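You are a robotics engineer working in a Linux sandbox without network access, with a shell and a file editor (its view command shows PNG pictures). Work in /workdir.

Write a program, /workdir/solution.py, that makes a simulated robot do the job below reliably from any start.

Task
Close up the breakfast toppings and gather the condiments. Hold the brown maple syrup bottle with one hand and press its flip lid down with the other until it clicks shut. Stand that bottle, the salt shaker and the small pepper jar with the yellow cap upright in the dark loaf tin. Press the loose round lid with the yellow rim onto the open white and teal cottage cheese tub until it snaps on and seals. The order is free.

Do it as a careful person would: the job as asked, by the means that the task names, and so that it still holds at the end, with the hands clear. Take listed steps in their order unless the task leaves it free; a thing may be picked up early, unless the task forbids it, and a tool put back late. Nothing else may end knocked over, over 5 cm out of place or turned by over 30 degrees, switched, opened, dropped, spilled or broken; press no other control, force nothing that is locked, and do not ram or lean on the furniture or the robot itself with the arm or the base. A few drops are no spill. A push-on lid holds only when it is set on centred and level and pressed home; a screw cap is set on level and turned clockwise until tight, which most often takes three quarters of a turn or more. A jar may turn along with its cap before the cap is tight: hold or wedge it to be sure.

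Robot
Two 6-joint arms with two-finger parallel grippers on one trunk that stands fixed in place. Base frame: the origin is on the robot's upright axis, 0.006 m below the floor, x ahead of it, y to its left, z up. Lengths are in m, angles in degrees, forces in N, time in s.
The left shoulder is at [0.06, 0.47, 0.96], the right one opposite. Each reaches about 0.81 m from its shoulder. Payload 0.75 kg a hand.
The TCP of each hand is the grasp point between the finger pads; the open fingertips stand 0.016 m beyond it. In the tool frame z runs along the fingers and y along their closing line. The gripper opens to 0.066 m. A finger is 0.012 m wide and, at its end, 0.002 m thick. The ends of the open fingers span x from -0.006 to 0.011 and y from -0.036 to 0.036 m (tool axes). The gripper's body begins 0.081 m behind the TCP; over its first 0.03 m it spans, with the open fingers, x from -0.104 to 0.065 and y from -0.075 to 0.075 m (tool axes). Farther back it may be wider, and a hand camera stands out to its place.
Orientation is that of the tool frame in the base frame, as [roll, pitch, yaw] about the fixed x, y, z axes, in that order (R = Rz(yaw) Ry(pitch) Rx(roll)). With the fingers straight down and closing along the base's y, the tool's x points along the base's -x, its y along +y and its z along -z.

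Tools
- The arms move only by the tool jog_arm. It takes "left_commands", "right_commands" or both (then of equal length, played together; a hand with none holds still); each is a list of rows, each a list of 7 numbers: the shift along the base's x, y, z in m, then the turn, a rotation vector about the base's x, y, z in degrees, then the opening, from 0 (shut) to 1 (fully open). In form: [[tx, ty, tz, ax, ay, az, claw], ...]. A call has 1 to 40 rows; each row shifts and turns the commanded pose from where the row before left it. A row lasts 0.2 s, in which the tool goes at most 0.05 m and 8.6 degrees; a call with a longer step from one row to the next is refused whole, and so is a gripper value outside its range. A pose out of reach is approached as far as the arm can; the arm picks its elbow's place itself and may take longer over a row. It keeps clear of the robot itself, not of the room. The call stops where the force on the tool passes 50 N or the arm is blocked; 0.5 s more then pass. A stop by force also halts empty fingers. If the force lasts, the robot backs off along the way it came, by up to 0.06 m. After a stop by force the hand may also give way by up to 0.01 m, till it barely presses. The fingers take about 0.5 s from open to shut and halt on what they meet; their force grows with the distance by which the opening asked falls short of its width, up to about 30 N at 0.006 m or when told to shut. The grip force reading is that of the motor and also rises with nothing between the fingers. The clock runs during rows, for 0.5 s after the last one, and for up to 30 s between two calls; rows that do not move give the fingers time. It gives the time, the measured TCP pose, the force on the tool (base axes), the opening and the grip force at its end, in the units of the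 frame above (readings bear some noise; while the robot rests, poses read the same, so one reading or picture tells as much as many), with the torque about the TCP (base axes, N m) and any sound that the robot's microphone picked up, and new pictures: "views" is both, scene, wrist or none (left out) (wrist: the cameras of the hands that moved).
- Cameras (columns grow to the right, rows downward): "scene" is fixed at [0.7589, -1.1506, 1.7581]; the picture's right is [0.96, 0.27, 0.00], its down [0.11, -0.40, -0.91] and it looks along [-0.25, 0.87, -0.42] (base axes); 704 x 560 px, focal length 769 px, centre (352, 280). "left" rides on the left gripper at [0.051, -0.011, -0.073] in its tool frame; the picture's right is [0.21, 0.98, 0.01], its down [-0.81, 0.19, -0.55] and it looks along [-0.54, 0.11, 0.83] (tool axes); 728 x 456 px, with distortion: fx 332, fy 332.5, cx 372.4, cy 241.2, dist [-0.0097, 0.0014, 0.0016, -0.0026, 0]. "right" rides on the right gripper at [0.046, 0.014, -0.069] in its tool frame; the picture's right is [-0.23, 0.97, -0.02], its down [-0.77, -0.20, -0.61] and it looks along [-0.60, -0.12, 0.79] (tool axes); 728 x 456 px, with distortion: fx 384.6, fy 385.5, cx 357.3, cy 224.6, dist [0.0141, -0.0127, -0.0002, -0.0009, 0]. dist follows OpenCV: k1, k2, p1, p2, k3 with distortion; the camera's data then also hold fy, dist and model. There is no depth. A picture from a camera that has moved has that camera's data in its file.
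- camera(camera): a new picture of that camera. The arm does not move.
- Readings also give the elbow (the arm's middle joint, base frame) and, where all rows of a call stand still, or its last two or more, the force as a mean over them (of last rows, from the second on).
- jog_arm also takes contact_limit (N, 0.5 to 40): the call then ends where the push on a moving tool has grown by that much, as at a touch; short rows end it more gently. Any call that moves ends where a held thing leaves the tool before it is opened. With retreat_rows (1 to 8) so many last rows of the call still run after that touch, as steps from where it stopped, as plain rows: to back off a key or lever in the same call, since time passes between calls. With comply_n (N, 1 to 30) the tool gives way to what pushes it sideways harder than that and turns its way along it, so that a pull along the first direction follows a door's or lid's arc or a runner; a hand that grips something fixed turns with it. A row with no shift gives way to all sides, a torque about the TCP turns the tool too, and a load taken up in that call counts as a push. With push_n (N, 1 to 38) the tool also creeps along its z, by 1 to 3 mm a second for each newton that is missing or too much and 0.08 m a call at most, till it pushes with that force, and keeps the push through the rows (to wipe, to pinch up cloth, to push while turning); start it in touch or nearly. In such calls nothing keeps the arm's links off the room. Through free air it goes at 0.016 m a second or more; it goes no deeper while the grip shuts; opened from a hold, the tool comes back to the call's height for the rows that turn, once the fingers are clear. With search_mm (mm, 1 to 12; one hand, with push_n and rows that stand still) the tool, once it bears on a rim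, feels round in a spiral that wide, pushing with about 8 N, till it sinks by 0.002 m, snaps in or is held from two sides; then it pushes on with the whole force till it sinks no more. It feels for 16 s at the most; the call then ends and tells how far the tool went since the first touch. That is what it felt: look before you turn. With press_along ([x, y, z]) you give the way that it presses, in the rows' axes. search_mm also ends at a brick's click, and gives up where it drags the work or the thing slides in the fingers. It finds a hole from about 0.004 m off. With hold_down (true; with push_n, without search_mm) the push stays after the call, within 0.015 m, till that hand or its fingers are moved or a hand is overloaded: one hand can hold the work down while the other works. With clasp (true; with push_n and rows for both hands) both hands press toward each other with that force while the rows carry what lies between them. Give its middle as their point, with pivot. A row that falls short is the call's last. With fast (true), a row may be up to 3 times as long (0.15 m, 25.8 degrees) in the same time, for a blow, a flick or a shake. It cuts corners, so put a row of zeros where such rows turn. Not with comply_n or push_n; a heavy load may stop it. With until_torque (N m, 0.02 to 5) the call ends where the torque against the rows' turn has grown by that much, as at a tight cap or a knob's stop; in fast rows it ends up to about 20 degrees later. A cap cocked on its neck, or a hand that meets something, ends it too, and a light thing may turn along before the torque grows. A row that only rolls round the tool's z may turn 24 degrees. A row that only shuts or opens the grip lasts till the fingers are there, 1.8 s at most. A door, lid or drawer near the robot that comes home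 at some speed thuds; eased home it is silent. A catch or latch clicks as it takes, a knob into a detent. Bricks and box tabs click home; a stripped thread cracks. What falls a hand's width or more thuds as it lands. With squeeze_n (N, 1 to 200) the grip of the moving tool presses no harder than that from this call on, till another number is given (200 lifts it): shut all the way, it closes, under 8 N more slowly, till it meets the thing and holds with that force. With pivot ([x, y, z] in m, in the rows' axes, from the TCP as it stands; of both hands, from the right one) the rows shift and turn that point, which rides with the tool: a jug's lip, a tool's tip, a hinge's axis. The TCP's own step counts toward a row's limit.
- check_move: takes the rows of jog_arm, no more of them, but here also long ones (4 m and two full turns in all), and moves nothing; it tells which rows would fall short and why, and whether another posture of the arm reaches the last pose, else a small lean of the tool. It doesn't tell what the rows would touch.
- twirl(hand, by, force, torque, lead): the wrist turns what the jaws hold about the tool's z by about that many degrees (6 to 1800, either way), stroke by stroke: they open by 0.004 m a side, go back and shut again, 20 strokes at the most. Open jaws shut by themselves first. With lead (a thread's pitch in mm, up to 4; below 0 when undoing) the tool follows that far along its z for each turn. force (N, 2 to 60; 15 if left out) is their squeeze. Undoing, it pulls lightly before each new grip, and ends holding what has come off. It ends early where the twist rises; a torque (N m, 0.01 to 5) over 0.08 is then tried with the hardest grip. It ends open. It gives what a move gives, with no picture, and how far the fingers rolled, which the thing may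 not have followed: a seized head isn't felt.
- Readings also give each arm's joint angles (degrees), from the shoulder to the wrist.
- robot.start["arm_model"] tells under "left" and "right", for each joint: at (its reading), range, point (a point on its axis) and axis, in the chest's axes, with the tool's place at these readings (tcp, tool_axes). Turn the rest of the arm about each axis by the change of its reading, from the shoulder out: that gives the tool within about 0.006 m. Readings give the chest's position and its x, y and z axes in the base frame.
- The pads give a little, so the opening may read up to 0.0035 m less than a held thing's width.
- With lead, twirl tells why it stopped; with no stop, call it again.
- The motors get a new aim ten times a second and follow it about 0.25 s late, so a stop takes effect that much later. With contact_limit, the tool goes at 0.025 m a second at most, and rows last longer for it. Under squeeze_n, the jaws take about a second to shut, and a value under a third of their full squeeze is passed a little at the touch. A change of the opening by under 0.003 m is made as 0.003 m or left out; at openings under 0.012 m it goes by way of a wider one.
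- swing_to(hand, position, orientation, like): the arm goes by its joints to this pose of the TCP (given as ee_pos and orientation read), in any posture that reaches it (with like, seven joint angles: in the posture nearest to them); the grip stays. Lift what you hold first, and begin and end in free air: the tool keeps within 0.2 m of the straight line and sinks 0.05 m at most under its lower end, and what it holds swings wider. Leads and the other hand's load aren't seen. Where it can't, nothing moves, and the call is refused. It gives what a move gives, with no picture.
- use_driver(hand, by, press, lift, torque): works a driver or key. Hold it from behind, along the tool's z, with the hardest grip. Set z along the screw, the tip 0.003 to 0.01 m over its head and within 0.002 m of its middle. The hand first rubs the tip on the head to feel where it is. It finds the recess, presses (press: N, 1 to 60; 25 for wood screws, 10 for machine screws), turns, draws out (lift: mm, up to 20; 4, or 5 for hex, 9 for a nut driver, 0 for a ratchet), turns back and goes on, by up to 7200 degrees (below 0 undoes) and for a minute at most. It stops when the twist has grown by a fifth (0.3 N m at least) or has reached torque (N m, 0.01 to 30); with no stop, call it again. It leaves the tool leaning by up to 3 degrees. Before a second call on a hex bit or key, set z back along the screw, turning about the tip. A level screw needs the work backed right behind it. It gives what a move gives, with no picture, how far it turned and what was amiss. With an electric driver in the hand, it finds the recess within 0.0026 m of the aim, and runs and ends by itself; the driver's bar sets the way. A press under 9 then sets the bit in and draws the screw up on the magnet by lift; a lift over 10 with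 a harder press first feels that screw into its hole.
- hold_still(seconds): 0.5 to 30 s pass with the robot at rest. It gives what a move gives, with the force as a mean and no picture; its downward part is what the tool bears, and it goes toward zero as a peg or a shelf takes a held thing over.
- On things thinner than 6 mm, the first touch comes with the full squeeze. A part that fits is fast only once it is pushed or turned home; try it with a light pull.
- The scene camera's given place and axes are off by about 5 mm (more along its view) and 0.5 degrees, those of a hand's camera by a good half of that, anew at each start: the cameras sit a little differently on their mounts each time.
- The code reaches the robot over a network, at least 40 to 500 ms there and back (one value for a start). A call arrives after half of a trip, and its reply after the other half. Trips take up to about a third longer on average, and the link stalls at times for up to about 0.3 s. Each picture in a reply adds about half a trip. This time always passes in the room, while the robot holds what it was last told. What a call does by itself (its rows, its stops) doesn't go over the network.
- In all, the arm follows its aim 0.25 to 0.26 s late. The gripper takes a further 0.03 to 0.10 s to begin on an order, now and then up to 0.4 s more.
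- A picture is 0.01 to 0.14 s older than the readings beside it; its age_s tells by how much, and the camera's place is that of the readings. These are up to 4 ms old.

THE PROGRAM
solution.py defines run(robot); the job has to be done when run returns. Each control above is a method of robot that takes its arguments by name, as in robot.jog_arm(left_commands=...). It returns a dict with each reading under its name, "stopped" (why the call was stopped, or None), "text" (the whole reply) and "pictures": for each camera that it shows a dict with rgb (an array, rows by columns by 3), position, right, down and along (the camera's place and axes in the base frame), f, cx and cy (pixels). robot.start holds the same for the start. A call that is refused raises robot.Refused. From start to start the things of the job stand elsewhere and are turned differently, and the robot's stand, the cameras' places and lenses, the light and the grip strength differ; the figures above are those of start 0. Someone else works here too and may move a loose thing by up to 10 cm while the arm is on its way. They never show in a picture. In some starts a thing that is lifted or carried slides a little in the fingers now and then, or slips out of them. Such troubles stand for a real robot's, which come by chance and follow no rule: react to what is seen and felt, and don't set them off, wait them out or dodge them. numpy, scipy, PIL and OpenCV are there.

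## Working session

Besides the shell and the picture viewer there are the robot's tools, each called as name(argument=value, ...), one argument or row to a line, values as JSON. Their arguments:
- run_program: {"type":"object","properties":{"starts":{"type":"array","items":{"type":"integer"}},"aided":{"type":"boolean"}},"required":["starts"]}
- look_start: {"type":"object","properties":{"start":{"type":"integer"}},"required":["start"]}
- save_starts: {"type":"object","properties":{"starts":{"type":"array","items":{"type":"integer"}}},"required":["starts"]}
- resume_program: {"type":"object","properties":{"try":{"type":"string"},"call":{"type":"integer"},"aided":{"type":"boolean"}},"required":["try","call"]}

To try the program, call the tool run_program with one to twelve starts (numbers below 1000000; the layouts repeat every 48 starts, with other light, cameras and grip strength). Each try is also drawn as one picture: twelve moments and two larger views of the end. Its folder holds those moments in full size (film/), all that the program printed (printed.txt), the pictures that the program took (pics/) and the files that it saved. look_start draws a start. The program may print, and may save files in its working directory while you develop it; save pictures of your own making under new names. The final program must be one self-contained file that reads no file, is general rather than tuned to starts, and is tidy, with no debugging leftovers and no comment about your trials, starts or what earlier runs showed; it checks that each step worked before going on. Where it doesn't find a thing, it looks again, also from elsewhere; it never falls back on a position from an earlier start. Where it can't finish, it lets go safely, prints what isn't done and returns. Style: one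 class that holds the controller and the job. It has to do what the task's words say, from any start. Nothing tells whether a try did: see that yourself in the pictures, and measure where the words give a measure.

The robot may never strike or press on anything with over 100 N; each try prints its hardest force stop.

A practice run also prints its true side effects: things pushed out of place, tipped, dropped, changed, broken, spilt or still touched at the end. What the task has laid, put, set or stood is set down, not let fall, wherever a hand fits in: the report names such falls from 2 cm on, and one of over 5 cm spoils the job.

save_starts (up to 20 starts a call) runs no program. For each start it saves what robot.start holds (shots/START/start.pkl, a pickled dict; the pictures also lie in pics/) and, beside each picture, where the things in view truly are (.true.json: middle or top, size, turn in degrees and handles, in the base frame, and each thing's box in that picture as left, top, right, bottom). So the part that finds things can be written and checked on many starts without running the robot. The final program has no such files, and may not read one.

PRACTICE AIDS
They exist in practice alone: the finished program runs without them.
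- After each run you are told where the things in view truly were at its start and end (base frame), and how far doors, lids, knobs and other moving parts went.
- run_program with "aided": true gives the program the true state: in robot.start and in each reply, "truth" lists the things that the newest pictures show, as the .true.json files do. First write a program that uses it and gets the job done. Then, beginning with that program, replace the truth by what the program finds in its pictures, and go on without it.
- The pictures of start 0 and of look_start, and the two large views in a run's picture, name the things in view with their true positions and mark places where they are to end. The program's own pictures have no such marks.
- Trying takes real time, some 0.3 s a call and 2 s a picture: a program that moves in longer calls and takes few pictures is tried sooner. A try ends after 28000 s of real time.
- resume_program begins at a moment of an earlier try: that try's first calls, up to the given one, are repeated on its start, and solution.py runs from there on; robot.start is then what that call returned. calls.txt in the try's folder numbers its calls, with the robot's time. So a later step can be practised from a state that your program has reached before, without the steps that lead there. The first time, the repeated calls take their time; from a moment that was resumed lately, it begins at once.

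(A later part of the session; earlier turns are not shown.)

```bash
cd /workdir/dev; ls; cat parts/00_head.py; cat parts/10_motion.py
```

```text
__pycache__
ba1.py
build.py
caltest.py
caltest2.py
common.py
ed.py
exp.py
fit1.py
gap.py
job.py
kin.py
mont.py
parts
plat.py
plot.py
rec.py
servo.py
servo2.py
servo3.py
vis.py
"""Shut the syrup bottle and the cheese tub, and gather the condiments in the loaf tin.

The hand cameras first survey the counter. Its speckled top ties all pictures together, which
gives the counter's height and the errors of the joints and cameras. Things are found by fitting
their outlines to the pictures, and every move is planned against what has been found.
"""
from itertools import product
from types import SimpleNamespace

import cv2
import numpy as np
from scipy import ndimage
from scipy.optimize import least_squares
from scipy.spatial.transform import Rotation

HANDS = ("left", "right")
OTHER = {"left": "right", "right": "left"}
SIDE = {"left": 1.0, "right": -1.0}
UP = np.array([0.0, 0.0, 1.0])
DEG = np.pi / 180

# The arms. Joints run from the waist to the wrist's roll.
SHOULDER = {hand: (np.array([0.06, 0.47 * SIDE[hand], 0.96]), np.eye(3)) for hand in HANDS}
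UPPER_ARM, FOREARM, HAND, ELBOW_SET = 0.30585, 0.3, 0.1997, 11.23 * DEG
JOINT_LOW = np.array([-150, -95, 22, -168, -99, -168]) * DEG
JOINT_HIGH = np.array([150, 65, 165, 168, 121, 168]) * DEG
JOINT_PLAY = np.array([0, 0.85, 0.36, 0, 0, 0]) * DEG
OPENING, FINGERTIP = 0.066, 0.016

# Unknowns of the calibration with their expected sizes. Each arm has six joint offsets, the sag
# of three joints, the shift and tilt of its foot, and the shift and turn of its camera. The scene
# camera's shift and turn and the counter's height follow.
ARM_SPREAD = np.r_[np.array([1, 0.7, 1, 3, 3, 3, 0.3, 0.3, 0.2]) * DEG, [0.003] * 3, [0.3 * DEG] * 2,
                   [0.0025] * 3, [0.2 * DEG] * 3]
SPREAD = np.r_[ARM_SPREAD, ARM_SPREAD, [0.007] * 3, [0.5 * DEG] * 3, 0.1]
UNKNOWNS = {"left": slice(0, 20), "right": slice(20, 40), "scene": slice(40, 46)}
USUAL_COUNTER = 0.86
#CONSTANTS

def unit(vector):
    vector = np.asarray(vector, float)
    return vector / np.linalg.norm(vector, axis=-1, keepdims=True)


def wrap(angle):
    return (angle + np.pi) % (2 * np.pi) - np.pi


def heading(angle):
    """Level unit vector(s) at an angle from the base's x axis."""
    return np.stack([np.cos(angle), np.sin(angle), np.zeros_like(angle)], -1)


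def bearing(vector):
    return np.arctan2(vector[..., 1], vector[..., 0])


def rot_y(angle):
    c, s = np.cos(angle), np.sin(angle)
    return np.array([[c, 0, s], [0, 1.0, 0], [-s, 0, c]])


def rot_z(angle):
    c, s = np.cos(angle), np.sin(angle)
    return np.array([[c, -s, 0], [s, c, 0], [0, 0, 1.0]])


def rotation(vector):
    return cv2.Rodrigues(np.asarray(vector, float))[0]


def turn_between(start, end):
    return Rotation.from_matrix(end @ start.T).as_rotvec()


def tool_axes(yaw, lean, roll=0.0):
    """Fingers down, leant forward towards the heading `yaw`, then rolled about themselves."""
    return rot_z(yaw) @ rot_y(np.pi - lean) @ rot_z(roll)


def elbow(shoulder, q):
    return shoulder[0] + UPPER_ARM * shoulder[1] @ rot_z(q[0]) @ rot_y(q[1] + ELBOW_SET)[:, 2]


def forward(shoulder, q):
    """Position and axes of the tool at the joint angles q."""
    forearm = shoulder[1] @ rot_z(q[0]) @ rot_y(q[1] + q[2])
    axes = forearm @ rot_z(q[3]) @ rot_y(q[4]) @ rot_z(q[5])
    return elbow(shoulder, q) + FOREARM * forearm[:, 2] + HAND * axes[:, 2], axes


def inverse(shoulder, position, axes, bend=1):
    """Joint angles for a tool pose with the wrist bent to the side `bend`, or None."""
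    wrist = (position - HAND * axes[:, 2] - shoulder[0]) @ shoulder[1]
    cosine = (wrist @ wrist - UPPER_ARM**2 - FOREARM**2) / (2 * UPPER_ARM * FOREARM)
    if abs(cosine) > 1:
        return None
    fold = np.arccos(cosine)
    lift = np.arctan2(np.hypot(*wrist[:2]), wrist[2]) - np.arctan2(
        FOREARM * np.sin(fold), UPPER_ARM + FOREARM * cosine)
    m = (shoulder[1] @ rot_z(bearing(wrist)) @ rot_y(lift + fold)).T @ axes
    s = np.sign(bend)
    q = np.array([bearing(wrist), lift - ELBOW_SET, fold + ELBOW_SET,
                  np.arctan2(s * m[1, 2], s * m[0, 2]), s * np.arccos(min(m[2, 2], 1.0)),
                  np.arctan2(s * m[2, 1], -s * m[2, 0])])
    return q if (q > JOINT_LOW).all() and (q < JOINT_HIGH).all() else None


def project(view, points):
    """Pixels (column, row) of points of the base frame; far outside for what is out of sight."""
    local = (points - view.position) @ view.axes
    depth = np.maximum(local[..., 2], 1e-4)
    x, y = np.clip(local[..., 0] / depth, -1.7, 1.7), np.clip(local[..., 1] / depth, -1.2, 1.2)
    k1, k2, p1, p2, k3 = view.distortion
    r = x * x + y * y
    radial = 1 + r * (k1 + r * (k2 + r * k3))
    return np.stack([x * radial + 2 * p1 * x * y + p2 * (r + 2 * x * x),
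                     y * radial + p1 * (r + 2 * y * y) + 2 * p2 * x * y],
                    -1) * view.lens.diagonal()[:2] + view.lens[:2, 2]


def rays(view, pixels):
    """Unit directions in the base frame along which pixels look."""
    pixels = np.asarray(pixels, float).reshape(-1, 1, 2)
    flat = cv2.undistortPoints(pixels, view.lens, view.distortion).reshape(-1, 2)
    return unit(np.c_[flat, np.ones(len(flat))]) @ view.axes.T


def on_level(origin, directions, height):
    """Where rays meet a level plane."""
    return origin + directions * (height - origin[..., 2:]) / directions[..., 2:]


def level_grid(low, high, step, height):
    x, y = np.meshgrid(np.arange(low[0], high[0], step), np.arange(low[1], high[1], step),
                       indexing="ij")
    return np.stack([x, y, np.full_like(x, height)], -1)


def sample(image, pixels):
    """The image at a two-dimensional array of pixels; zero outside."""
    return cv2.remap(image, pixels.astype(np.float32), None, cv2.INTER_LINEAR)

#FUNCTIONS

class Job:
    """The controller of both arms and the job that they do."""

    def __init__(self, robot):
        self.robot = robot
        self.reading = robot.start
        self.aim = {hand: self.joints(hand) for hand in HANDS}
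        self.play = {hand: np.zeros(6) for hand in HANDS}
        self.opening = {hand: min(robot.start[hand + "_width"], OPENING) for hand in HANDS}
        self.errors = np.zeros(len(SPREAD))
        self.shoulder = dict(SHOULDER)
        self.views = []
        self.ties = []
#INIT

    # ---------------------------------------------------------------- moving the arms

    def joints(self, hand):
        """The joint angles as read, counted the same way for both arms."""
        q = np.delete(self.reading[hand + "_joint angles"], 2) * DEG
        q[[0, 3, 5]] *= -SIDE[hand]
        return q

    def posture(self, hand):
        """The true joint angles."""
        q = self.joints(hand)
        return q + self.joint_errors(hand, q)

    def pose(self, hand):
        return forward(self.shoulder[hand], self.posture(hand))

    def rows_for(self, hand, path):
        """Rows that lead through true postures, allowing for the joints' sag and sticking."""
        last = self.posture(hand)
        sag = self.aim[hand] - self.joints(hand) - self.play[hand]
        rows = []
        for q in path:
            moving = np.abs(q - last) > 0.08 * DEG
            self.play[hand] = np.where(moving, np.sign(q - last) * JOINT_PLAY, self.play[hand])
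            last = np.where(moving, q, last)
            aim = q - self.joint_errors(hand, q) + sag + self.play[hand]
            here, here_axes = forward(SHOULDER[hand], self.aim[hand])
            there, there_axes = forward(SHOULDER[hand], aim)
            step = np.r_[there - here, turn_between(here_axes, there_axes) / DEG]
            parts = 1 + int(max(np.linalg.norm(step[:3]) / 0.049, np.linalg.norm(step[3:]) / 8.4))
            rows += [[*map(float, step / parts), self.opening[hand] / OPENING]] * parts
            self.aim[hand] = aim
        return rows

    def follow(self, paths, rest=0, **options):
        """Play paths of postures, one for each hand that moves. True if they ran to their end."""
        rows = {hand: self.rows_for(hand, path) for hand, path in paths.items()}
        count = max(max(map(len, rows.values())) + rest, 1)
        for hand, own in rows.items():
            own += [[0.0] * 6 + [self.opening[hand] / OPENING]] * (count - len(own))
        for first in range(0, count, 40):
            commands = {hand + "_commands": own[first:first + 40] for hand, own in rows.items()}
            self.reading = self.robot.jog_arm(**commands, **options)
            if self.reading["stopped"] or "out of reach" in self.reading["text"]:
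                for hand in paths:
                    self.forget_aim(hand)
                return False
        return True

    def forget_aim(self, hand):
        """Start over from the readings after the robot has changed its aim by itself."""
        self.aim[hand], self.play[hand] = self.joints(hand), np.zeros(6)

    def joint_path(self, hand, start, end, step=0.04):
        """Postures evenly spaced in the joints, at most `step` of tool travel apart."""
        poses = [forward(self.shoulder[hand], q) for q in np.linspace(start, end, 9)]
        travel = max(max(np.linalg.norm(b[0] - a[0]), 0.32 * np.linalg.norm(turn_between(a[1], b[1])))
                     for a, b in zip(poses, poses[1:]))
        return list(np.linspace(start, end, 2 + int(8 * travel / step))[1:])

    def straight_path(self, hand, start, position, axes=None, step=0.02):
        """Postures along a straight line of the tool, or None where the arm cannot follow it."""
        here, here_axes = forward(self.shoulder[hand], start)
        turn = np.zeros(3) if axes is None else turn_between(here_axes, axes)
        count = 1 + int(max(np.linalg.norm(position - here), 0.2 * np.linalg.norm(turn)) / step)
        path = [start]
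        for part in np.arange(1, count + 1) / count:
            q = inverse(self.shoulder[hand], here + part * (position - here), rotation(part * turn) @ here_axes, start[4])
            if q is None or np.abs(q - path[-1]).max() > 30 * DEG:
                return None
            path.append(q)
        return path[1:]

    def settle(self, hand, q, tolerance=0.0012):
        """Nudge the arm until it stands in the posture q."""
        position, axes = forward(self.shoulder[hand], q)
        for _ in range(4):
            here, here_axes = self.pose(hand)
            if (np.linalg.norm(here - position) < tolerance
                    and np.linalg.norm(turn_between(here_axes, axes)) < 10 * tolerance):
                return
            self.follow({hand: [q]})

    def set_fingers(self, hand, opening, rest=3, **options):
        self.opening[hand] = float(np.clip(opening, 0, OPENING))
        self.follow({hand: []}, rest, **options)
        return self.reading[hand + "_width"]
```

```bash
cd /workdir/dev; cat parts/20_calib.py; cat build.py ed.py rec.py exp.py mont.py; cat ../solution.py; cat ../runs/007_start1/dev.txt
```

```text
    # ---------------------------------------------------------------- pictures and calibration

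    @property
    def counter(self):
        return USUAL_COUNTER + self.errors[-1]

    def joint_errors(self, hand, q, errors=None):
        """By how much the true joint angles exceed those that are read."""
        e = (self.errors if errors is None else errors)[UNKNOWNS[hand]]
        upper, fore = np.sin(q[1] + ELBOW_SET), np.sin(q[1] + q[2])
        wrist = fore * np.cos(q[3]) * np.cos(q[4]) + np.cos(q[1] + q[2]) * np.sin(q[4])
        return e[:6] + [0, e[6] * (upper + 0.6 * fore), e[7] * fore, 0, e[8] * wrist, 0]

    @staticmethod
    def true_shoulder(hand, errors):
        e = errors[UNKNOWNS[hand]]
        return SHOULDER[hand][0] + e[9:12], rotation([e[12], e[13], 0])

    def camera_pose(self, view, errors):
        """Where a picture was truly taken from, given the calibration `errors`."""
        e = errors[UNKNOWNS[view.camera]]
        position, axes = view.told
        if view.camera != "scene":
            read_at, read_axes = forward(SHOULDER[view.camera], view.q)
            true_at, true_axes = forward(self.true_shoulder(view.camera, errors),
                                         view.q + self.joint_errors(view.camera, view.q, errors))
            turn = true_axes @ read_axes.T
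            position, axes = true_at + turn @ (position - read_at), turn @ axes
        return position + axes @ e[-6:-3], axes @ rotation(e[-3:])

    def add_view(self, camera, picture):
        axes = np.array([picture["right"], picture["down"], picture["along"]]).T
        view = SimpleNamespace(
            camera=camera, rgb=np.ascontiguousarray(picture["rgb"], np.uint8), number=len(self.views),
            told=(np.array(picture["position"], float), Rotation.from_matrix(axes).as_matrix()),
            lens=np.array([[picture["f"], 0, picture["cx"] - 0.5],
                           [0, picture.get("fy", picture["f"]), picture["cy"] - 0.5], [0, 0, 1]]),
            distortion=np.array(picture.get("dist", np.zeros(5)), float),
            q=None if camera == "scene" else self.joints(camera))
        view.position, view.axes = self.camera_pose(view, self.errors)
        self.views.append(view)
        return view

    def find_speckles(self, view):
        """Feature points of a picture, found after it is redrawn as the counter from above."""
        if view.camera == "scene":
            step, low, high = 0.002, (0.19, -0.9), (1.0, 0.9)
        else:
            reach = np.clip(1.4 * (view.position[2] - self.counter), 0.25, 0.5)
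            step, low, high = 0.0012, view.position[:2] - reach, view.position[:2] + reach
            low[0], high[0] = max(low[0], 0.19), max(high[0], 0.3)
        grid = level_grid(low, high, step, self.counter)
        grey = sample(cv2.cvtColor(view.rgb, cv2.COLOR_RGB2GRAY), project(view, grid))
        mask = cv2.erode((cv2.medianBlur(grey, 9) > 55).astype(np.uint8), np.ones((11, 11)))
        sift = cv2.SIFT_create(2000, contrastThreshold=0.012, enable_precise_upscale=True)
        points = list({point.pt: point for point in sift.detect(grey, mask)}.values())
        for point in points:
            point.angle = 0
        points, view.looks = sift.compute(grey, points) if points else ((), None)
        view.spots = np.array([point.pt[::-1] for point in points]).reshape(-1, 2) * step + low
        spots = np.c_[view.spots, np.full(len(points), self.counter)]
        view.sights = unit(spots - view.position) @ view.axes

    def tie(self, view, earlier, slack):
        """Record the speckles that a picture shares with earlier ones."""
        self.find_speckles(view)
        for old in earlier:
            if min(len(view.spots), len(old.spots)) < 15:
                continue
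            unlike = ((view.looks**2).sum(1)[:, None] + (old.looks**2).sum(1)
                      - 2 * view.looks @ old.looks.T)
            a, b = view.spots.astype(np.float32), old.spots.astype(np.float32)
            unlike[(a**2).sum(1)[:, None] + (b**2).sum(1) - 2 * a @ b.T > slack**2] = 1e6
            rows, best = np.arange(len(a)), unlike.argmin(1)
            first = unlike[rows, best]
            mutual = first <= unlike.min(0)[best]
            unlike[rows, best] = 1e6
            rows = rows[mutual & (first < 0.6 * unlike.min(1)) & (first < 80000)]
            if len(rows) < 15:
                continue
            _, fits = cv2.findHomography(a[rows], b[best[rows]], cv2.RANSAC, 0.0015)
            rows = rows[fits.ravel() > 0]
            if len(rows) >= 15 and a[rows].std(0).max() > 0.025:
                rows = rows[np.linspace(0, len(rows) - 1, min(len(rows), 50)).astype(int)]
                self.ties.append((view, old, view.sights[rows], old.sights[best[rows]]))

    def calibrate(self, tolerances=(2, 1, 1)):
        """Find the errors that make tied speckles fall on the same spot of the counter."""
        count = len(SPREAD)
        for tolerance in tolerances:
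            normal, gradient = np.diag(SPREAD**-2.0), self.errors / SPREAD**2
            slopes = [self.camera_slopes(view) for view in self.views]
            for a, b, sights_a, sights_b in self.ties:
                miss, jacobian, spread = 0, 0, 0.0002**2 * np.eye(2)
                for sign, view, sights in ((1, a, sights_a), (-1, b, sights_b)):
                    ray = sights @ view.axes.T
                    spot = on_level(view.position, ray, self.counter)
                    arm, run = spot - view.position, ray[:, :2] / ray[:, 2:]
                    shift = np.concatenate([np.tile(np.eye(2), (len(ray), 1, 1)), -run[..., None]], 2)
                    slope = np.concatenate([shift, np.cross(arm[:, None], shift)], 2) @ slopes[view.number]
                    slope[..., -1] = run
                    miss, jacobian = miss + sign * spot[:, :2], jacobian + sign * slope
                    blur = 0.7 * np.linalg.norm(arm, axis=1) / view.lens[0, 0]
                    spread = spread + blur[:, None, None]**2 * shift @ shift.transpose(0, 2, 1)
                whiten = np.linalg.inv(np.linalg.cholesky(spread))
                miss = whiten @ miss[..., None]
                trust = (1 + (miss**2).sum(1, keepdims=True) / tolerance**2)**-0.5
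                jacobian = (trust * whiten @ jacobian).reshape(-1, count)
                normal += jacobian.T @ jacobian
                gradient += jacobian.T @ (trust * miss).ravel()
            self.errors = self.errors - np.linalg.solve(normal, gradient)
            for view in self.views:
                view.position, view.axes = self.camera_pose(view, self.errors)
        self.shoulder = {hand: self.true_shoulder(hand, self.errors) for hand in HANDS}

    def camera_slopes(self, view):
        """How the shift and turn of a camera depend on each unknown of the calibration."""
        slopes, step = np.zeros((6, len(SPREAD))), 1e-5
        for index in range(len(SPREAD))[UNKNOWNS[view.camera]]:
            errors = self.errors.copy()
            errors[index] += step
            position, axes = self.camera_pose(view, errors)
            turn = axes @ view.axes.T
            slopes[:, index] = np.r_[position - view.position, turn[2, 1], turn[0, 2], turn[1, 0]] / step
        return slopes

    def calibrate_anew(self):
        """Calibrate roughly, then tie the pictures again as they look with that correction."""
        for slack, tolerances in ((0.2, (100, 50, 20, 10, 5, 2)), (0.02, (3, 2, 1, 1, 1))):
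            self.ties = []
            for view in self.views:
                self.tie(view, self.views[:view.number], slack)
            self.calibrate(tolerances)
import glob,re
P=sorted(glob.glob('/workdir/dev/parts/*.py'))
head=open(P[0]).read(); sec={'CONSTANTS':'','FUNCTIONS':'','INIT':'','BODY':''}
for p in P[1:]:
    cur='BODY'
    for l in open(p):
        m=re.match(r'#(CONSTANTS|FUNCTIONS|INIT|BODY)\s*$',l)
        if m: cur=m.group(1)
        else: sec[cur]+=l
for k in ['CONSTANTS','FUNCTIONS','INIT']: head=head.replace('#'+k+'\n',sec[k])
src=head+sec['BODY']
src=re.sub(r'\n+(?=(def|class) )','\n\n\n',src)
open('/workdir/dev/job.py','w').write(src)
def sub(f,pairs):
    f='/workdir/dev/parts/'+f
    s=open(f).read()
    for a,b in pairs:
        assert a in s,(f,a); s=s.replace(a,b)
    open(f,'w').write(s)
"dev harness: records every call, logs to a file, keeps state for resumes"
import pickle,sys,time,traceback,numpy as np
from kin import named
np.set_printoptions(precision=4,suppress=True,linewidth=200)
LOG=None
def log(*a):
    global LOG
    if LOG is None: LOG=open('dev.txt','w')
    print(*a,file=LOG,flush=True)
class Rec:
    def __init__(s,robot):
        s._r=robot; s.start=robot.start; s.Refused=robot.Refused; s.L=[robot.start]; s.truth=named(robot.start.get('truth') or [])
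    def __getattr__(s,n):
        f=getattr(s._r,n)
        def g(**kw):
            r=f(**kw); r['call']=(n,kw); s.L.append(r); s.truth.update(named(r.get('truth') or []))
            hs=[h for h in('left','right') if h+'_commands' in kw or kw.get('hand')==h]
            x=[l for l in r['text'].split('\n') if not l.startswith(('left_','right_','chest','time','head pan','taken')) and 'joints allow' not in l]
            who=[f.name for f in traceback.extract_stack()[-6:-1] if f.name not in('run','<module>','follow')]
            if n!='camera': log(f'  #{len(s.L)-1}',r.get('time_s'),n,'/'.join(who[-3:]),*[f"{h[0]}{len(kw.get(h+'_commands',[]))} {r[h+'_ee_pos']} F{r[h+'_contact_force']} w{r[h+'_width']} {r[h+'_grasp_force']}" for h in hs],r['stopped'] or '',x or '')
            return r
        return g
    def save(s): pickle.dump(s.L,open('log.pkl','wb'))
def dump(j,name):
    d={k:v for k,v in vars(j).items() if k!='robot'}; pickle.dump(d,open(name+'.pkl','wb')); log('STATE',name,'at call',len(j.robot.L)-1)
def restore(j,path):
    d=pickle.load(open(path,'rb')); d.pop('reading'); vars(j).update(d)
from job import *
from rec import *
class X(Job):
    def snap(s,*cams):
        return [s.add_view(c,s.robot.camera(camera=c)['pictures'][c]) for c in cams]
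    def quick_survey(s):
        for c,p in s.robot.start['pictures'].items(): s.add_view(c,p)
        z0=s.robot.truth['dairy tub']['foot_top_z'][0]
        for x,y,z,yaw,lean,roll in [(.3,.25,.29,-35,5,0),(.4,.45,.28,0,15,-50),(.42,.27,.29,-25,20,80),(.5,.3,.29,-25,45,160),(.36,.25,.3,-35,55,160)]:
            P={}
            for h in HANDS:
                q=inverse(s.shoulder[h],np.array([x,y*SIDE[h],z0+z]),tool_axes(yaw*DEG*SIDE[h],lean*DEG,roll*DEG*SIDE[h]))
                if q is not None: P[h]=s.joint_path(h,s.posture(h),q)
            if P: s.follow(P,2); s.snap(*P)
        s.calibrate_anew(); log('counter',s.counter,z0)
    def jump(s,h,p,R,bend=1,tol=.0012):
        q=inverse(s.shoulder[h],np.array(p),R,bend); assert q is not None,p
        if np.sign(s.posture(h)[4])!=np.sign(bend):
            qr=q-s.joint_errors(h,q); pp,RR=forward(SHOULDER[h],qr); like=qr/DEG; like[[0,3,5]]*=-SIDE[h]
            s.reading=s.robot.swing_to(hand=h,position=pp.tolist(),orientation=Rotation.from_matrix(RR).as_euler('xyz',degrees=True).tolist(),like=np.insert(like,2,0).tolist()); s.aim[h]=qr; s.play[h]*=0
        else: s.follow({h:s.joint_path(h,s.posture(h),q)})
        if tol: s.settle(h,q,tol)
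    def line(s,h,p,R=None,step=.02,tol=.0012,**kw):
        P=s.straight_path(h,s.posture(h),np.array(p),R,step); assert P is not None,(p,s.posture(h)/DEG)
        ok=s.follow({h:P},**kw); log('     miss',((s.pose(h)[0]-p)*1e3).round(1),((s.posture(h)-P[-1])/DEG).round(1),(P[-1]/DEG).round())
        if tol: s.settle(h,P[-1],tol)
    def lidpos(s,views):
        lid=s.robot.truth['tublid']; out=[]
        for v in views:
            if v.camera=='scene': continue
            g=level_grid(np.array(lid['centre'][:2])-.07,np.array(lid['centre'][:2])+.07,.0005,s.counter+lid['size'][2]); im=sample(v.rgb,project(v,g)).astype(float)
            m=(im[...,1]+im[...,2])/2-im[...,0]>30; n,lab,st,_=cv2.connectedComponentsWithStats(m.astype(np.uint8))
            if n<2: continue
            m=ndimage.binary_fill_holes(lab==1+st[1:,4].argmax())
            if m.sum()>12000: out.append(g[m].mean(0))
        log('lid',np.array(out),lid['centre']); return np.median(out,0)
    def tl(s,n='tublid'):
        t=s.robot.truth[n]; log('   TRUTH',n,{k:v for k,v in t.items() if k in('centre','tilt','yaw','foot_top_z','now')})
import sys,pickle,cv2,numpy as np
def mont(ims,cols,out='/tmp/m.png',scale=1.):
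    ims=[cv2.resize(i,None,fx=scale,fy=scale,interpolation=cv2.INTER_AREA if scale<1 else cv2.INTER_CUBIC) for i in ims]
    ims=[np.dstack([i]*3) if i.ndim==2 else i for i in ims]
    H=max(i.shape[0] for i in ims); W=max(i.shape[1] for i in ims)
    rows=(len(ims)+cols-1)//cols; M=np.zeros((rows*H,cols*W,3),np.uint8)
    for k,i in enumerate(ims): M[k//cols*H:k//cols*H+i.shape[0],k%cols*W:k%cols*W+i.shape[1]]=i
    cv2.imwrite(out,M[:,:,::-1])
if __name__=='__main__':
    L=pickle.load(open(f'/workdir/runs/{sys.argv[1]}/log.pkl','rb')); cams=sys.argv[2].split(','); a,b=int(sys.argv[3]),int(sys.argv[4])
    ims=[]
    for i,r in enumerate(L):
        for c in cams:
            if a<=i<=b and c in r.get('pictures',{}):
                im=np.ascontiguousarray(r['pictures'][c]['rgb']).copy(); cv2.putText(im,f'{i}{c[0]}',(5,30),0,1,(255,0,0),2); ims.append(im)
    mont(ims,int(sys.argv[5]),scale=float(sys.argv[6]))
import sys
sys.path.insert(0,'/workdir/dev')
from exp import *
from mont import mont
def run(robot):
    r=Rec(robot); j=X(r); restore(j,'/workdir/runs/006_start1/s1.pkl')
    try:
        h='right'
        p0,R0=forward(SHOULDER[h],j.joints(h))
        for x in (.215,.2,.195,.19,.185,.17):
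            R=tool_axes(0,0,np.pi/2); a=np.array([x,-.2,.95]); b=np.array([x,-.2,.82])
            o=robot.check_move(right_commands=[[*(a-p0),*(turn_between(R0,R)/DEG),0],[*(b-a),0,0,0,0]]); log(x,o)
        j.jump('right',[.36,-.17,1.25],tool_axes(80*DEG,50*DEG),tol=0)
        ims=[]
        for roll,ax,off,g in [(-30,0,-.033,.066),(60,1,0,.066),(60,1,0,0),(-120,1,0,.066)]:
            j.opening['left']=g
            j.jump('left',[.33,.12,1.16],tool_axes(-30*DEG,0,roll*DEG),tol=0); j.set_fingers('left',g); v=j.snap('right')[0]
            p,R=j.pose('left'); res=.0005
            a,b=np.meshgrid(np.arange(-.13,.13,res),np.arange(-.26,.04,res)); P=np.zeros(a.shape+(3,)); P[...,ax]=a; P[...,2]=b; P[...,1-ax]=off
            im=cv2.convertScaleAbs(sample(v.rgb,project(v,p+P@R.T)),alpha=1.6)
            im[::40,::3]=(255,0,0); im[::3,20::40]=(255,0,0); im[520]=(0,0,255); im[:,260]=(0,0,255); ims.append(im); log((v.position-p)@R)
        mont(ims,4,'grip.png')
    finally: r.save()
0.215 {'stopped': None, 'text': "right hand would fall short: row 2 (row 2: the arm would meet the robot's body; short by 0.018 m and 0.0 degrees; no clear posture reaches the last pose from here)", 'right hand would fall short': "row 2 (row 2: the arm would meet the robot's body; short by 0.018 m and 0.0 degrees; no clear posture reaches the last pose from here)", 'truth': [{'name': 'maple flavor bottle', 'centre': [0.359, 0.012, 0.975], 'size': [0.074, 0.048, 0.172], 'yaw': -98.0, 'tilt': 0, 'foot_top_z': [0.889, 1.061]}, {'name': 'maple flavor bottle flip lid', 'centre': [0.395, 0.007, 1.073], 'handles': [[0.409, 0.005, 1.09]], 'moves': 'turns', 'axis': [0.14, 0.99, 0.0], 'pivot': [0.378, 0.009, 1.062], 'now': 137.3, 'shut_open': [0.0, 150.0]}, {'name': 'spice jar', 'centre': [0.48, 0.266, 0.94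], 'size': [0.044, 0.044, 0.103], 'yaw': -63.0, 'tilt': 0, 'foot_top_z': [0.889, 0.992]}, {'name': 'salt shaker', 'centre': [0.287, -0.074, 0.937], 'size': [0.042, 0.042, 0.096], 'yaw': 20.0, 'tilt': 0, 'foot_top_z': [0.889, 0.985]}, {'name': 'dairy tub', 'centre': [0.484, -0.208, 0.945], 'size': [0.093, 0.093, 0.113], 'yaw': -16.0, 'tilt': 0, 'foot_top_z': [0.889, 1.002]}, {'name': 'lid', 'centre': [0.35, -0.267, 0.894], 'size': [0.101, 0.101, 0.01], 'yaw': -95.0, 'tilt': 0, 'foot_top_z': [0.889, 0.899]}, {'name': 'lid', 'centre': [0.48, 0.266, 0.986], 'size': [0.04, 0.04, 0.019], 'yaw': -63.0, 'tilt': 0, 'foot_top_z': [0.977, 0.996]}, {'name': 'flour ramekin', 'centre': [0.411, -0.506, 0.913], 'size': [0.093, 0.091, 0.048], 'yaw': -67.0, 'tilt': 0, 'foot_top_z': [0.889, 0.936]}, {'name': 'rolling pin', 'centre': [0.37, 0.603, 0.918], 'size': [0.438, 0.058, 0.058], 'yaw': -58.0, 'tilt': 0, 'foot_top_z': [0.889, 0.947], 'handles': [[0.276, 0.754, 0.918], [0.465, 0.453, 0.918]]}, {'name': 'cereal bowl', 'centre': [0.666, -0.309, 0.927], 'size': [0.166, 0.163, 0.075], 'yaw': -89.0, 'tilt': 0, 'foot_top_z': [0.889, 0.964]}, {'name': 'loaf tin', 'centre': [0.543, 0.039, 0.925], 'size': [0.258, 0.134, 0.072], 'yaw': 158.0, 'tilt': 0, 'foot_top_z': [0.889, 0.961]}], 'pictures': {}}
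0.2 {'stopped': None, 'text': "right hand would fall short: row 2 (row 2: the arm would meet the robot's body; short by 0.03 m and 0.0 degrees; no clear posture reaches the last pose from here)", 'right hand would fall short': "row 2 (row 2: the arm would meet the robot's body; short by 0.03 m and 0.0 degrees; no clear posture reaches the last pose from here)", 'truth': [{'name': 'maple flavor bottle', 'centre': [0.359, 0.012, 0.975], 'size': [0.074, 0.048, 0.172], 'yaw': -98.0, 'tilt': 0, 'foot_top_z': [0.889, 1.061]}, {'name': 'maple flavor bottle flip lid', 'centre': [0.395, 0.007, 1.073], 'handles': [[0.409, 0.005, 1.09]], 'moves': 'turns', 'axis': [0.14, 0.99, 0.0], 'pivot': [0.378, 0.009, 1.062], 'now': 137.3, 'shut_open': [0.0, 150.0]}, {'name': 'spice jar', 'centre': [0.48, 0.266, 0.94], 'size': [0.044, 0.044, 0.103], 'yaw': -63.0, 'tilt': 0, 'foot_top_z': [0.889, 0.992]}, {'name': 'salt shaker', 'centre': [0.287, -0.074, 0.937], 'size': [0.042, 0.042, 0.096], 'yaw': 20.0, 'tilt': 0, 'foot_top_z': [0.889, 0.985]}, {'name': 'dairy tub', 'centre': [0.484, -0.208, 0.945], 'size': [0.093, 0.093, 0.113], 'yaw': -16.0, 'tilt': 0, 'foot_top_z': [0.889, 1.002]}, {'name': 'lid', 'centre': [0.35, -0.267, 0.894], 'size': [0.101, 0.101, 0.01], 'yaw': -95.0, 'tilt': 0, 'foot_top_z': [0.889, 0.899]}, {'name': 'lid', 'centre': [0.48, 0.266, 0.986], 'size': [0.04, 0.04, 0.019], 'yaw': -63.0, 'tilt': 0, 'foot_top_z': [0.977, 0.996]}, {'name': 'flour ramekin', 'centre': [0.411, -0.506, 0.913], 'size': [0.093, 0.091, 0.048], 'yaw': -67.0, 'tilt': 0, 'foot_top_z': [0.889, 0.936]}, {'name': 'rolling pin', 'centre': [0.37, 0.603, 0.918], 'size': [0.438, 0.058, 0.058], 'yaw': -58.0, 'tilt': 0, 'foot_top_z': [0.889, 0.947], 'handles': [[0.276, 0.754, 0.918], [0.465, 0.453, 0.918]]}, {'name':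 'cereal bowl', 'centre': [0.666, -0.309, 0.927], 'size': [0.166, 0.163, 0.075], 'yaw': -89.0, 'tilt': 0, 'foot_top_z': [0.889, 0.964]}, {'name': 'loaf tin', 'centre': [0.543, 0.039, 0.925], 'size': [0.258, 0.134, 0.072], 'yaw': 158.0, 'tilt': 0, 'foot_top_z': [0.889, 0.961]}], 'pictures': {}}
0.195 {'stopped': None, 'text': "right hand would fall short: row 2 (row 2: the arm would meet the robot's body; short by 0.03 m and 0.0 degrees; no clear posture reaches the last pose from here)", 'right hand would fall short': "row 2 (row 2: the arm would meet the robot's body; short by 0.03 m and 0.0 degrees; no clear posture reaches the last pose from here)", 'truth': [{'name': 'maple flavor bottle', 'centre': [0.359, 0.012, 0.975], 'size': [0.074, 0.048, 0.172], 'yaw': -98.0, 'tilt': 0, 'foot_top_z': [0.889, 1.061]}, {'name': 'maple flavor bottle flip lid', 'centre': [0.395, 0.007, 1.073], 'handles': [[0.409, 0.005, 1.09]], 'moves': 'turns', 'axis': [0.14, 0.99, 0.0], 'pivot': [0.378, 0.009, 1.062], 'now': 137.3, 'shut_open': [0.0, 150.0]}, {'name': 'spice jar', 'centre': [0.48, 0.266, 0.94], 'size': [0.044, 0.044, 0.103], 'yaw': -63.0, 'tilt': 0, 'foot_top_z': [0.889, 0.992]}, {'name': 'salt shaker', 'centre': [0.287, -0.074, 0.937], 'size': [0.042, 0.042, 0.096], 'yaw': 20.0, 'tilt': 0, 'foot_top_z': [0.889, 0.985]}, {'name': 'dairy tub', 'centre': [0.484, -0.208, 0.945], 'size': [0.093, 0.093, 0.113], 'yaw': -16.0, 'tilt': 0, 'foot_top_z': [0.889, 1.002]}, {'name': 'lid', 'centre': [0.35, -0.267, 0.894], 'size': [0.101, 0.101, 0.01], 'yaw': -95.0, 'tilt': 0, 'foot_top_z': [0.889, 0.899]}, {'name': 'lid', 'centre': [0.48, 0.266, 0.986], 'size': [0.04, 0.04, 0.019], 'yaw': -63.0, 'tilt': 0, 'foot_top_z': [0.977, 0.996]}, {'name': 'flour ramekin', 'centre': [0.411, -0.506, 0.913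], 'size': [0.093, 0.091, 0.048], 'yaw': -67.0, 'tilt': 0, 'foot_top_z': [0.889, 0.936]}, {'name': 'rolling pin', 'centre': [0.37, 0.603, 0.918], 'size': [0.438, 0.058, 0.058], 'yaw': -58.0, 'tilt': 0, 'foot_top_z': [0.889, 0.947], 'handles': [[0.276, 0.754, 0.918], [0.465, 0.453, 0.918]]}, {'name': 'cereal bowl', 'centre': [0.666, -0.309, 0.927], 'size': [0.166, 0.163, 0.075], 'yaw': -89.0, 'tilt': 0, 'foot_top_z': [0.889, 0.964]}, {'name': 'loaf tin', 'centre': [0.543, 0.039, 0.925], 'size': [0.258, 0.134, 0.072], 'yaw': 158.0, 'tilt': 0, 'foot_top_z': [0.889, 0.961]}], 'pictures': {}}
0.19 {'stopped': None, 'text': "right hand would fall short: row 2 (row 2: the arm would meet the robot's body; short by 0.03 m and 0.0 degrees; no clear posture reaches the last pose from here)", 'right hand would fall short': "row 2 (row 2: the arm would meet the robot's body; short by 0.03 m and 0.0 degrees; no clear posture reaches the last pose from here)", 'truth': [{'name': 'maple flavor bottle', 'centre': [0.359, 0.012, 0.975], 'size': [0.074, 0.048, 0.172], 'yaw': -98.0, 'tilt': 0, 'foot_top_z': [0.889, 1.061]}, {'name': 'maple flavor bottle flip lid', 'centre': [0.395, 0.007, 1.073], 'handles': [[0.409, 0.005, 1.09]], 'moves': 'turns', 'axis': [0.14, 0.99, 0.0], 'pivot': [0.378, 0.009, 1.062], 'now': 137.3, 'shut_open': [0.0, 150.0]}, {'name': 'spice jar', 'centre': [0.48, 0.266, 0.94], 'size': [0.044, 0.044, 0.103], 'yaw': -63.0, 'tilt': 0, 'foot_top_z': [0.889, 0.992]}, {'name': 'salt shaker', 'centre': [0.287, -0.074, 0.937], 'size': [0.042, 0.042, 0.096], 'yaw': 20.0, 'tilt': 0, 'foot_top_z': [0.889, 0.985]}, {'name': 'dairy tub', 'centre': [0.484, -0.208, 0.945], 'size': [0.093, 0.093, 0.113], 'yaw': -16.0, 'tilt': 0, 'foot_top_z': [0.889, 1.002]}, {'name': 'lid', 'centre':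 [0.35, -0.267, 0.894], 'size': [0.101, 0.101, 0.01], 'yaw': -95.0, 'tilt': 0, 'foot_top_z': [0.889, 0.899]}, {'name': 'lid', 'centre': [0.48, 0.266, 0.986], 'size': [0.04, 0.04, 0.019], 'yaw': -63.0, 'tilt': 0, 'foot_top_z': [0.977, 0.996]}, {'name': 'flour ramekin', 'centre': [0.411, -0.506, 0.913], 'size': [0.093, 0.091, 0.048], 'yaw': -67.0, 'tilt': 0, 'foot_top_z': [0.889, 0.936]}, {'name': 'rolling pin', 'centre': [0.37, 0.603, 0.918], 'size': [0.438, 0.058, 0.058], 'yaw': -58.0, 'tilt': 0, 'foot_top_z': [0.889, 0.947], 'handles': [[0.276, 0.754, 0.918], [0.465, 0.453, 0.918]]}, {'name': 'cereal bowl', 'centre': [0.666, -0.309, 0.927], 'size': [0.166, 0.163, 0.075], 'yaw': -89.0, 'tilt': 0, 'foot_top_z': [0.889, 0.964]}, {'name': 'loaf tin', 'centre': [0.543, 0.039, 0.925], 'size': [0.258, 0.134, 0.072], 'yaw': 158.0, 'tilt': 0, 'foot_top_z': [0.889, 0.961]}], 'pictures': {}}
0.185 {'stopped': None, 'text': "right hand would fall short: row 2 (row 2: the arm would meet the robot's body; short by 0.03 m and 0.0 degrees; no clear posture reaches the last pose from here)", 'right hand would fall short': "row 2 (row 2: the arm would meet the robot's body; short by 0.03 m and 0.0 degrees; no clear posture reaches the last pose from here)", 'truth': [{'name': 'maple flavor bottle', 'centre': [0.359, 0.012, 0.975], 'size': [0.074, 0.048, 0.172], 'yaw': -98.0, 'tilt': 0, 'foot_top_z': [0.889, 1.061]}, {'name': 'maple flavor bottle flip lid', 'centre': [0.395, 0.007, 1.073], 'handles': [[0.409, 0.005, 1.09]], 'moves': 'turns', 'axis': [0.14, 0.99, 0.0], 'pivot': [0.378, 0.009, 1.062], 'now': 137.3, 'shut_open': [0.0, 150.0]}, {'name': 'spice jar', 'centre': [0.48, 0.266, 0.94], 'size': [0.044, 0.044, 0.103], 'yaw': -63.0, 'tilt': 0, 'foot_top_z': [0.889, 0.992]}, {'name': 'salt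 shaker', 'centre': [0.287, -0.074, 0.937], 'size': [0.042, 0.042, 0.096], 'yaw': 20.0, 'tilt': 0, 'foot_top_z': [0.889, 0.985]}, {'name': 'dairy tub', 'centre': [0.484, -0.208, 0.945], 'size': [0.093, 0.093, 0.113], 'yaw': -16.0, 'tilt': 0, 'foot_top_z': [0.889, 1.002]}, {'name': 'lid', 'centre': [0.35, -0.267, 0.894], 'size': [0.101, 0.101, 0.01], 'yaw': -95.0, 'tilt': 0, 'foot_top_z': [0.889, 0.899]}, {'name': 'lid', 'centre': [0.48, 0.266, 0.986], 'size': [0.04, 0.04, 0.019], 'yaw': -63.0, 'tilt': 0, 'foot_top_z': [0.977, 0.996]}, {'name': 'flour ramekin', 'centre': [0.411, -0.506, 0.913], 'size': [0.093, 0.091, 0.048], 'yaw': -67.0, 'tilt': 0, 'foot_top_z': [0.889, 0.936]}, {'name': 'rolling pin', 'centre': [0.37, 0.603, 0.918], 'size': [0.438, 0.058, 0.058], 'yaw': -58.0, 'tilt': 0, 'foot_top_z': [0.889, 0.947], 'handles': [[0.276, 0.754, 0.918], [0.465, 0.453, 0.918]]}, {'name': 'cereal bowl', 'centre': [0.666, -0.309, 0.927], 'size': [0.166, 0.163, 0.075], 'yaw': -89.0, 'tilt': 0, 'foot_top_z': [0.889, 0.964]}, {'name': 'loaf tin', 'centre': [0.543, 0.039, 0.925], 'size': [0.258, 0.134, 0.072], 'yaw': 158.0, 'tilt': 0, 'foot_top_z': [0.889, 0.961]}], 'pictures': {}}
0.17 {'stopped': None, 'text': "right hand would fall short: row 2 (row 2: the arm would meet the robot's body; short by 0.03 m and 0.0 degrees; no clear posture reaches the last pose from here)", 'right hand would fall short': "row 2 (row 2: the arm would meet the robot's body; short by 0.03 m and 0.0 degrees; no clear posture reaches the last pose from here)", 'truth': [{'name': 'maple flavor bottle', 'centre': [0.359, 0.012, 0.975], 'size': [0.074, 0.048, 0.172], 'yaw': -98.0, 'tilt': 0, 'foot_top_z': [0.889, 1.061]}, {'name': 'maple flavor bottle flip lid', 'centre': [0.395, 0.007, 1.073], 'handles':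 [[0.409, 0.005, 1.09]], 'moves': 'turns', 'axis': [0.14, 0.99, 0.0], 'pivot': [0.378, 0.009, 1.062], 'now': 137.3, 'shut_open': [0.0, 150.0]}, {'name': 'spice jar', 'centre': [0.48, 0.266, 0.94], 'size': [0.044, 0.044, 0.103], 'yaw': -63.0, 'tilt': 0, 'foot_top_z': [0.889, 0.992]}, {'name': 'salt shaker', 'centre': [0.287, -0.074, 0.937], 'size': [0.042, 0.042, 0.096], 'yaw': 20.0, 'tilt': 0, 'foot_top_z': [0.889, 0.985]}, {'name': 'dairy tub', 'centre': [0.484, -0.208, 0.945], 'size': [0.093, 0.093, 0.113], 'yaw': -16.0, 'tilt': 0, 'foot_top_z': [0.889, 1.002]}, {'name': 'lid', 'centre': [0.35, -0.267, 0.894], 'size': [0.101, 0.101, 0.01], 'yaw': -95.0, 'tilt': 0, 'foot_top_z': [0.889, 0.899]}, {'name': 'lid', 'centre': [0.48, 0.266, 0.986], 'size': [0.04, 0.04, 0.019], 'yaw': -63.0, 'tilt': 0, 'foot_top_z': [0.977, 0.996]}, {'name': 'flour ramekin', 'centre': [0.411, -0.506, 0.913], 'size': [0.093, 0.091, 0.048], 'yaw': -67.0, 'tilt': 0, 'foot_top_z': [0.889, 0.936]}, {'name': 'rolling pin', 'centre': [0.37, 0.603, 0.918], 'size': [0.438, 0.058, 0.058], 'yaw': -58.0, 'tilt': 0, 'foot_top_z': [0.889, 0.947], 'handles': [[0.276, 0.754, 0.918], [0.465, 0.453, 0.918]]}, {'name': 'cereal bowl', 'centre': [0.666, -0.309, 0.927], 'size': [0.166, 0.163, 0.075], 'yaw': -89.0, 'tilt': 0, 'foot_top_z': [0.889, 0.964]}, {'name': 'loaf tin', 'centre': [0.543, 0.039, 0.925], 'size': [0.258, 0.134, 0.072], 'yaw': 158.0, 'tilt': 0, 'foot_top_z': [0.889, 0.961]}], 'pictures': {}}
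  #1 39.6 jog_arm _run_code/jump r10 [0.355, -0.1681, 1.2487] F[1.9, 0.7, -4.9] w0.0659 0.2  
```

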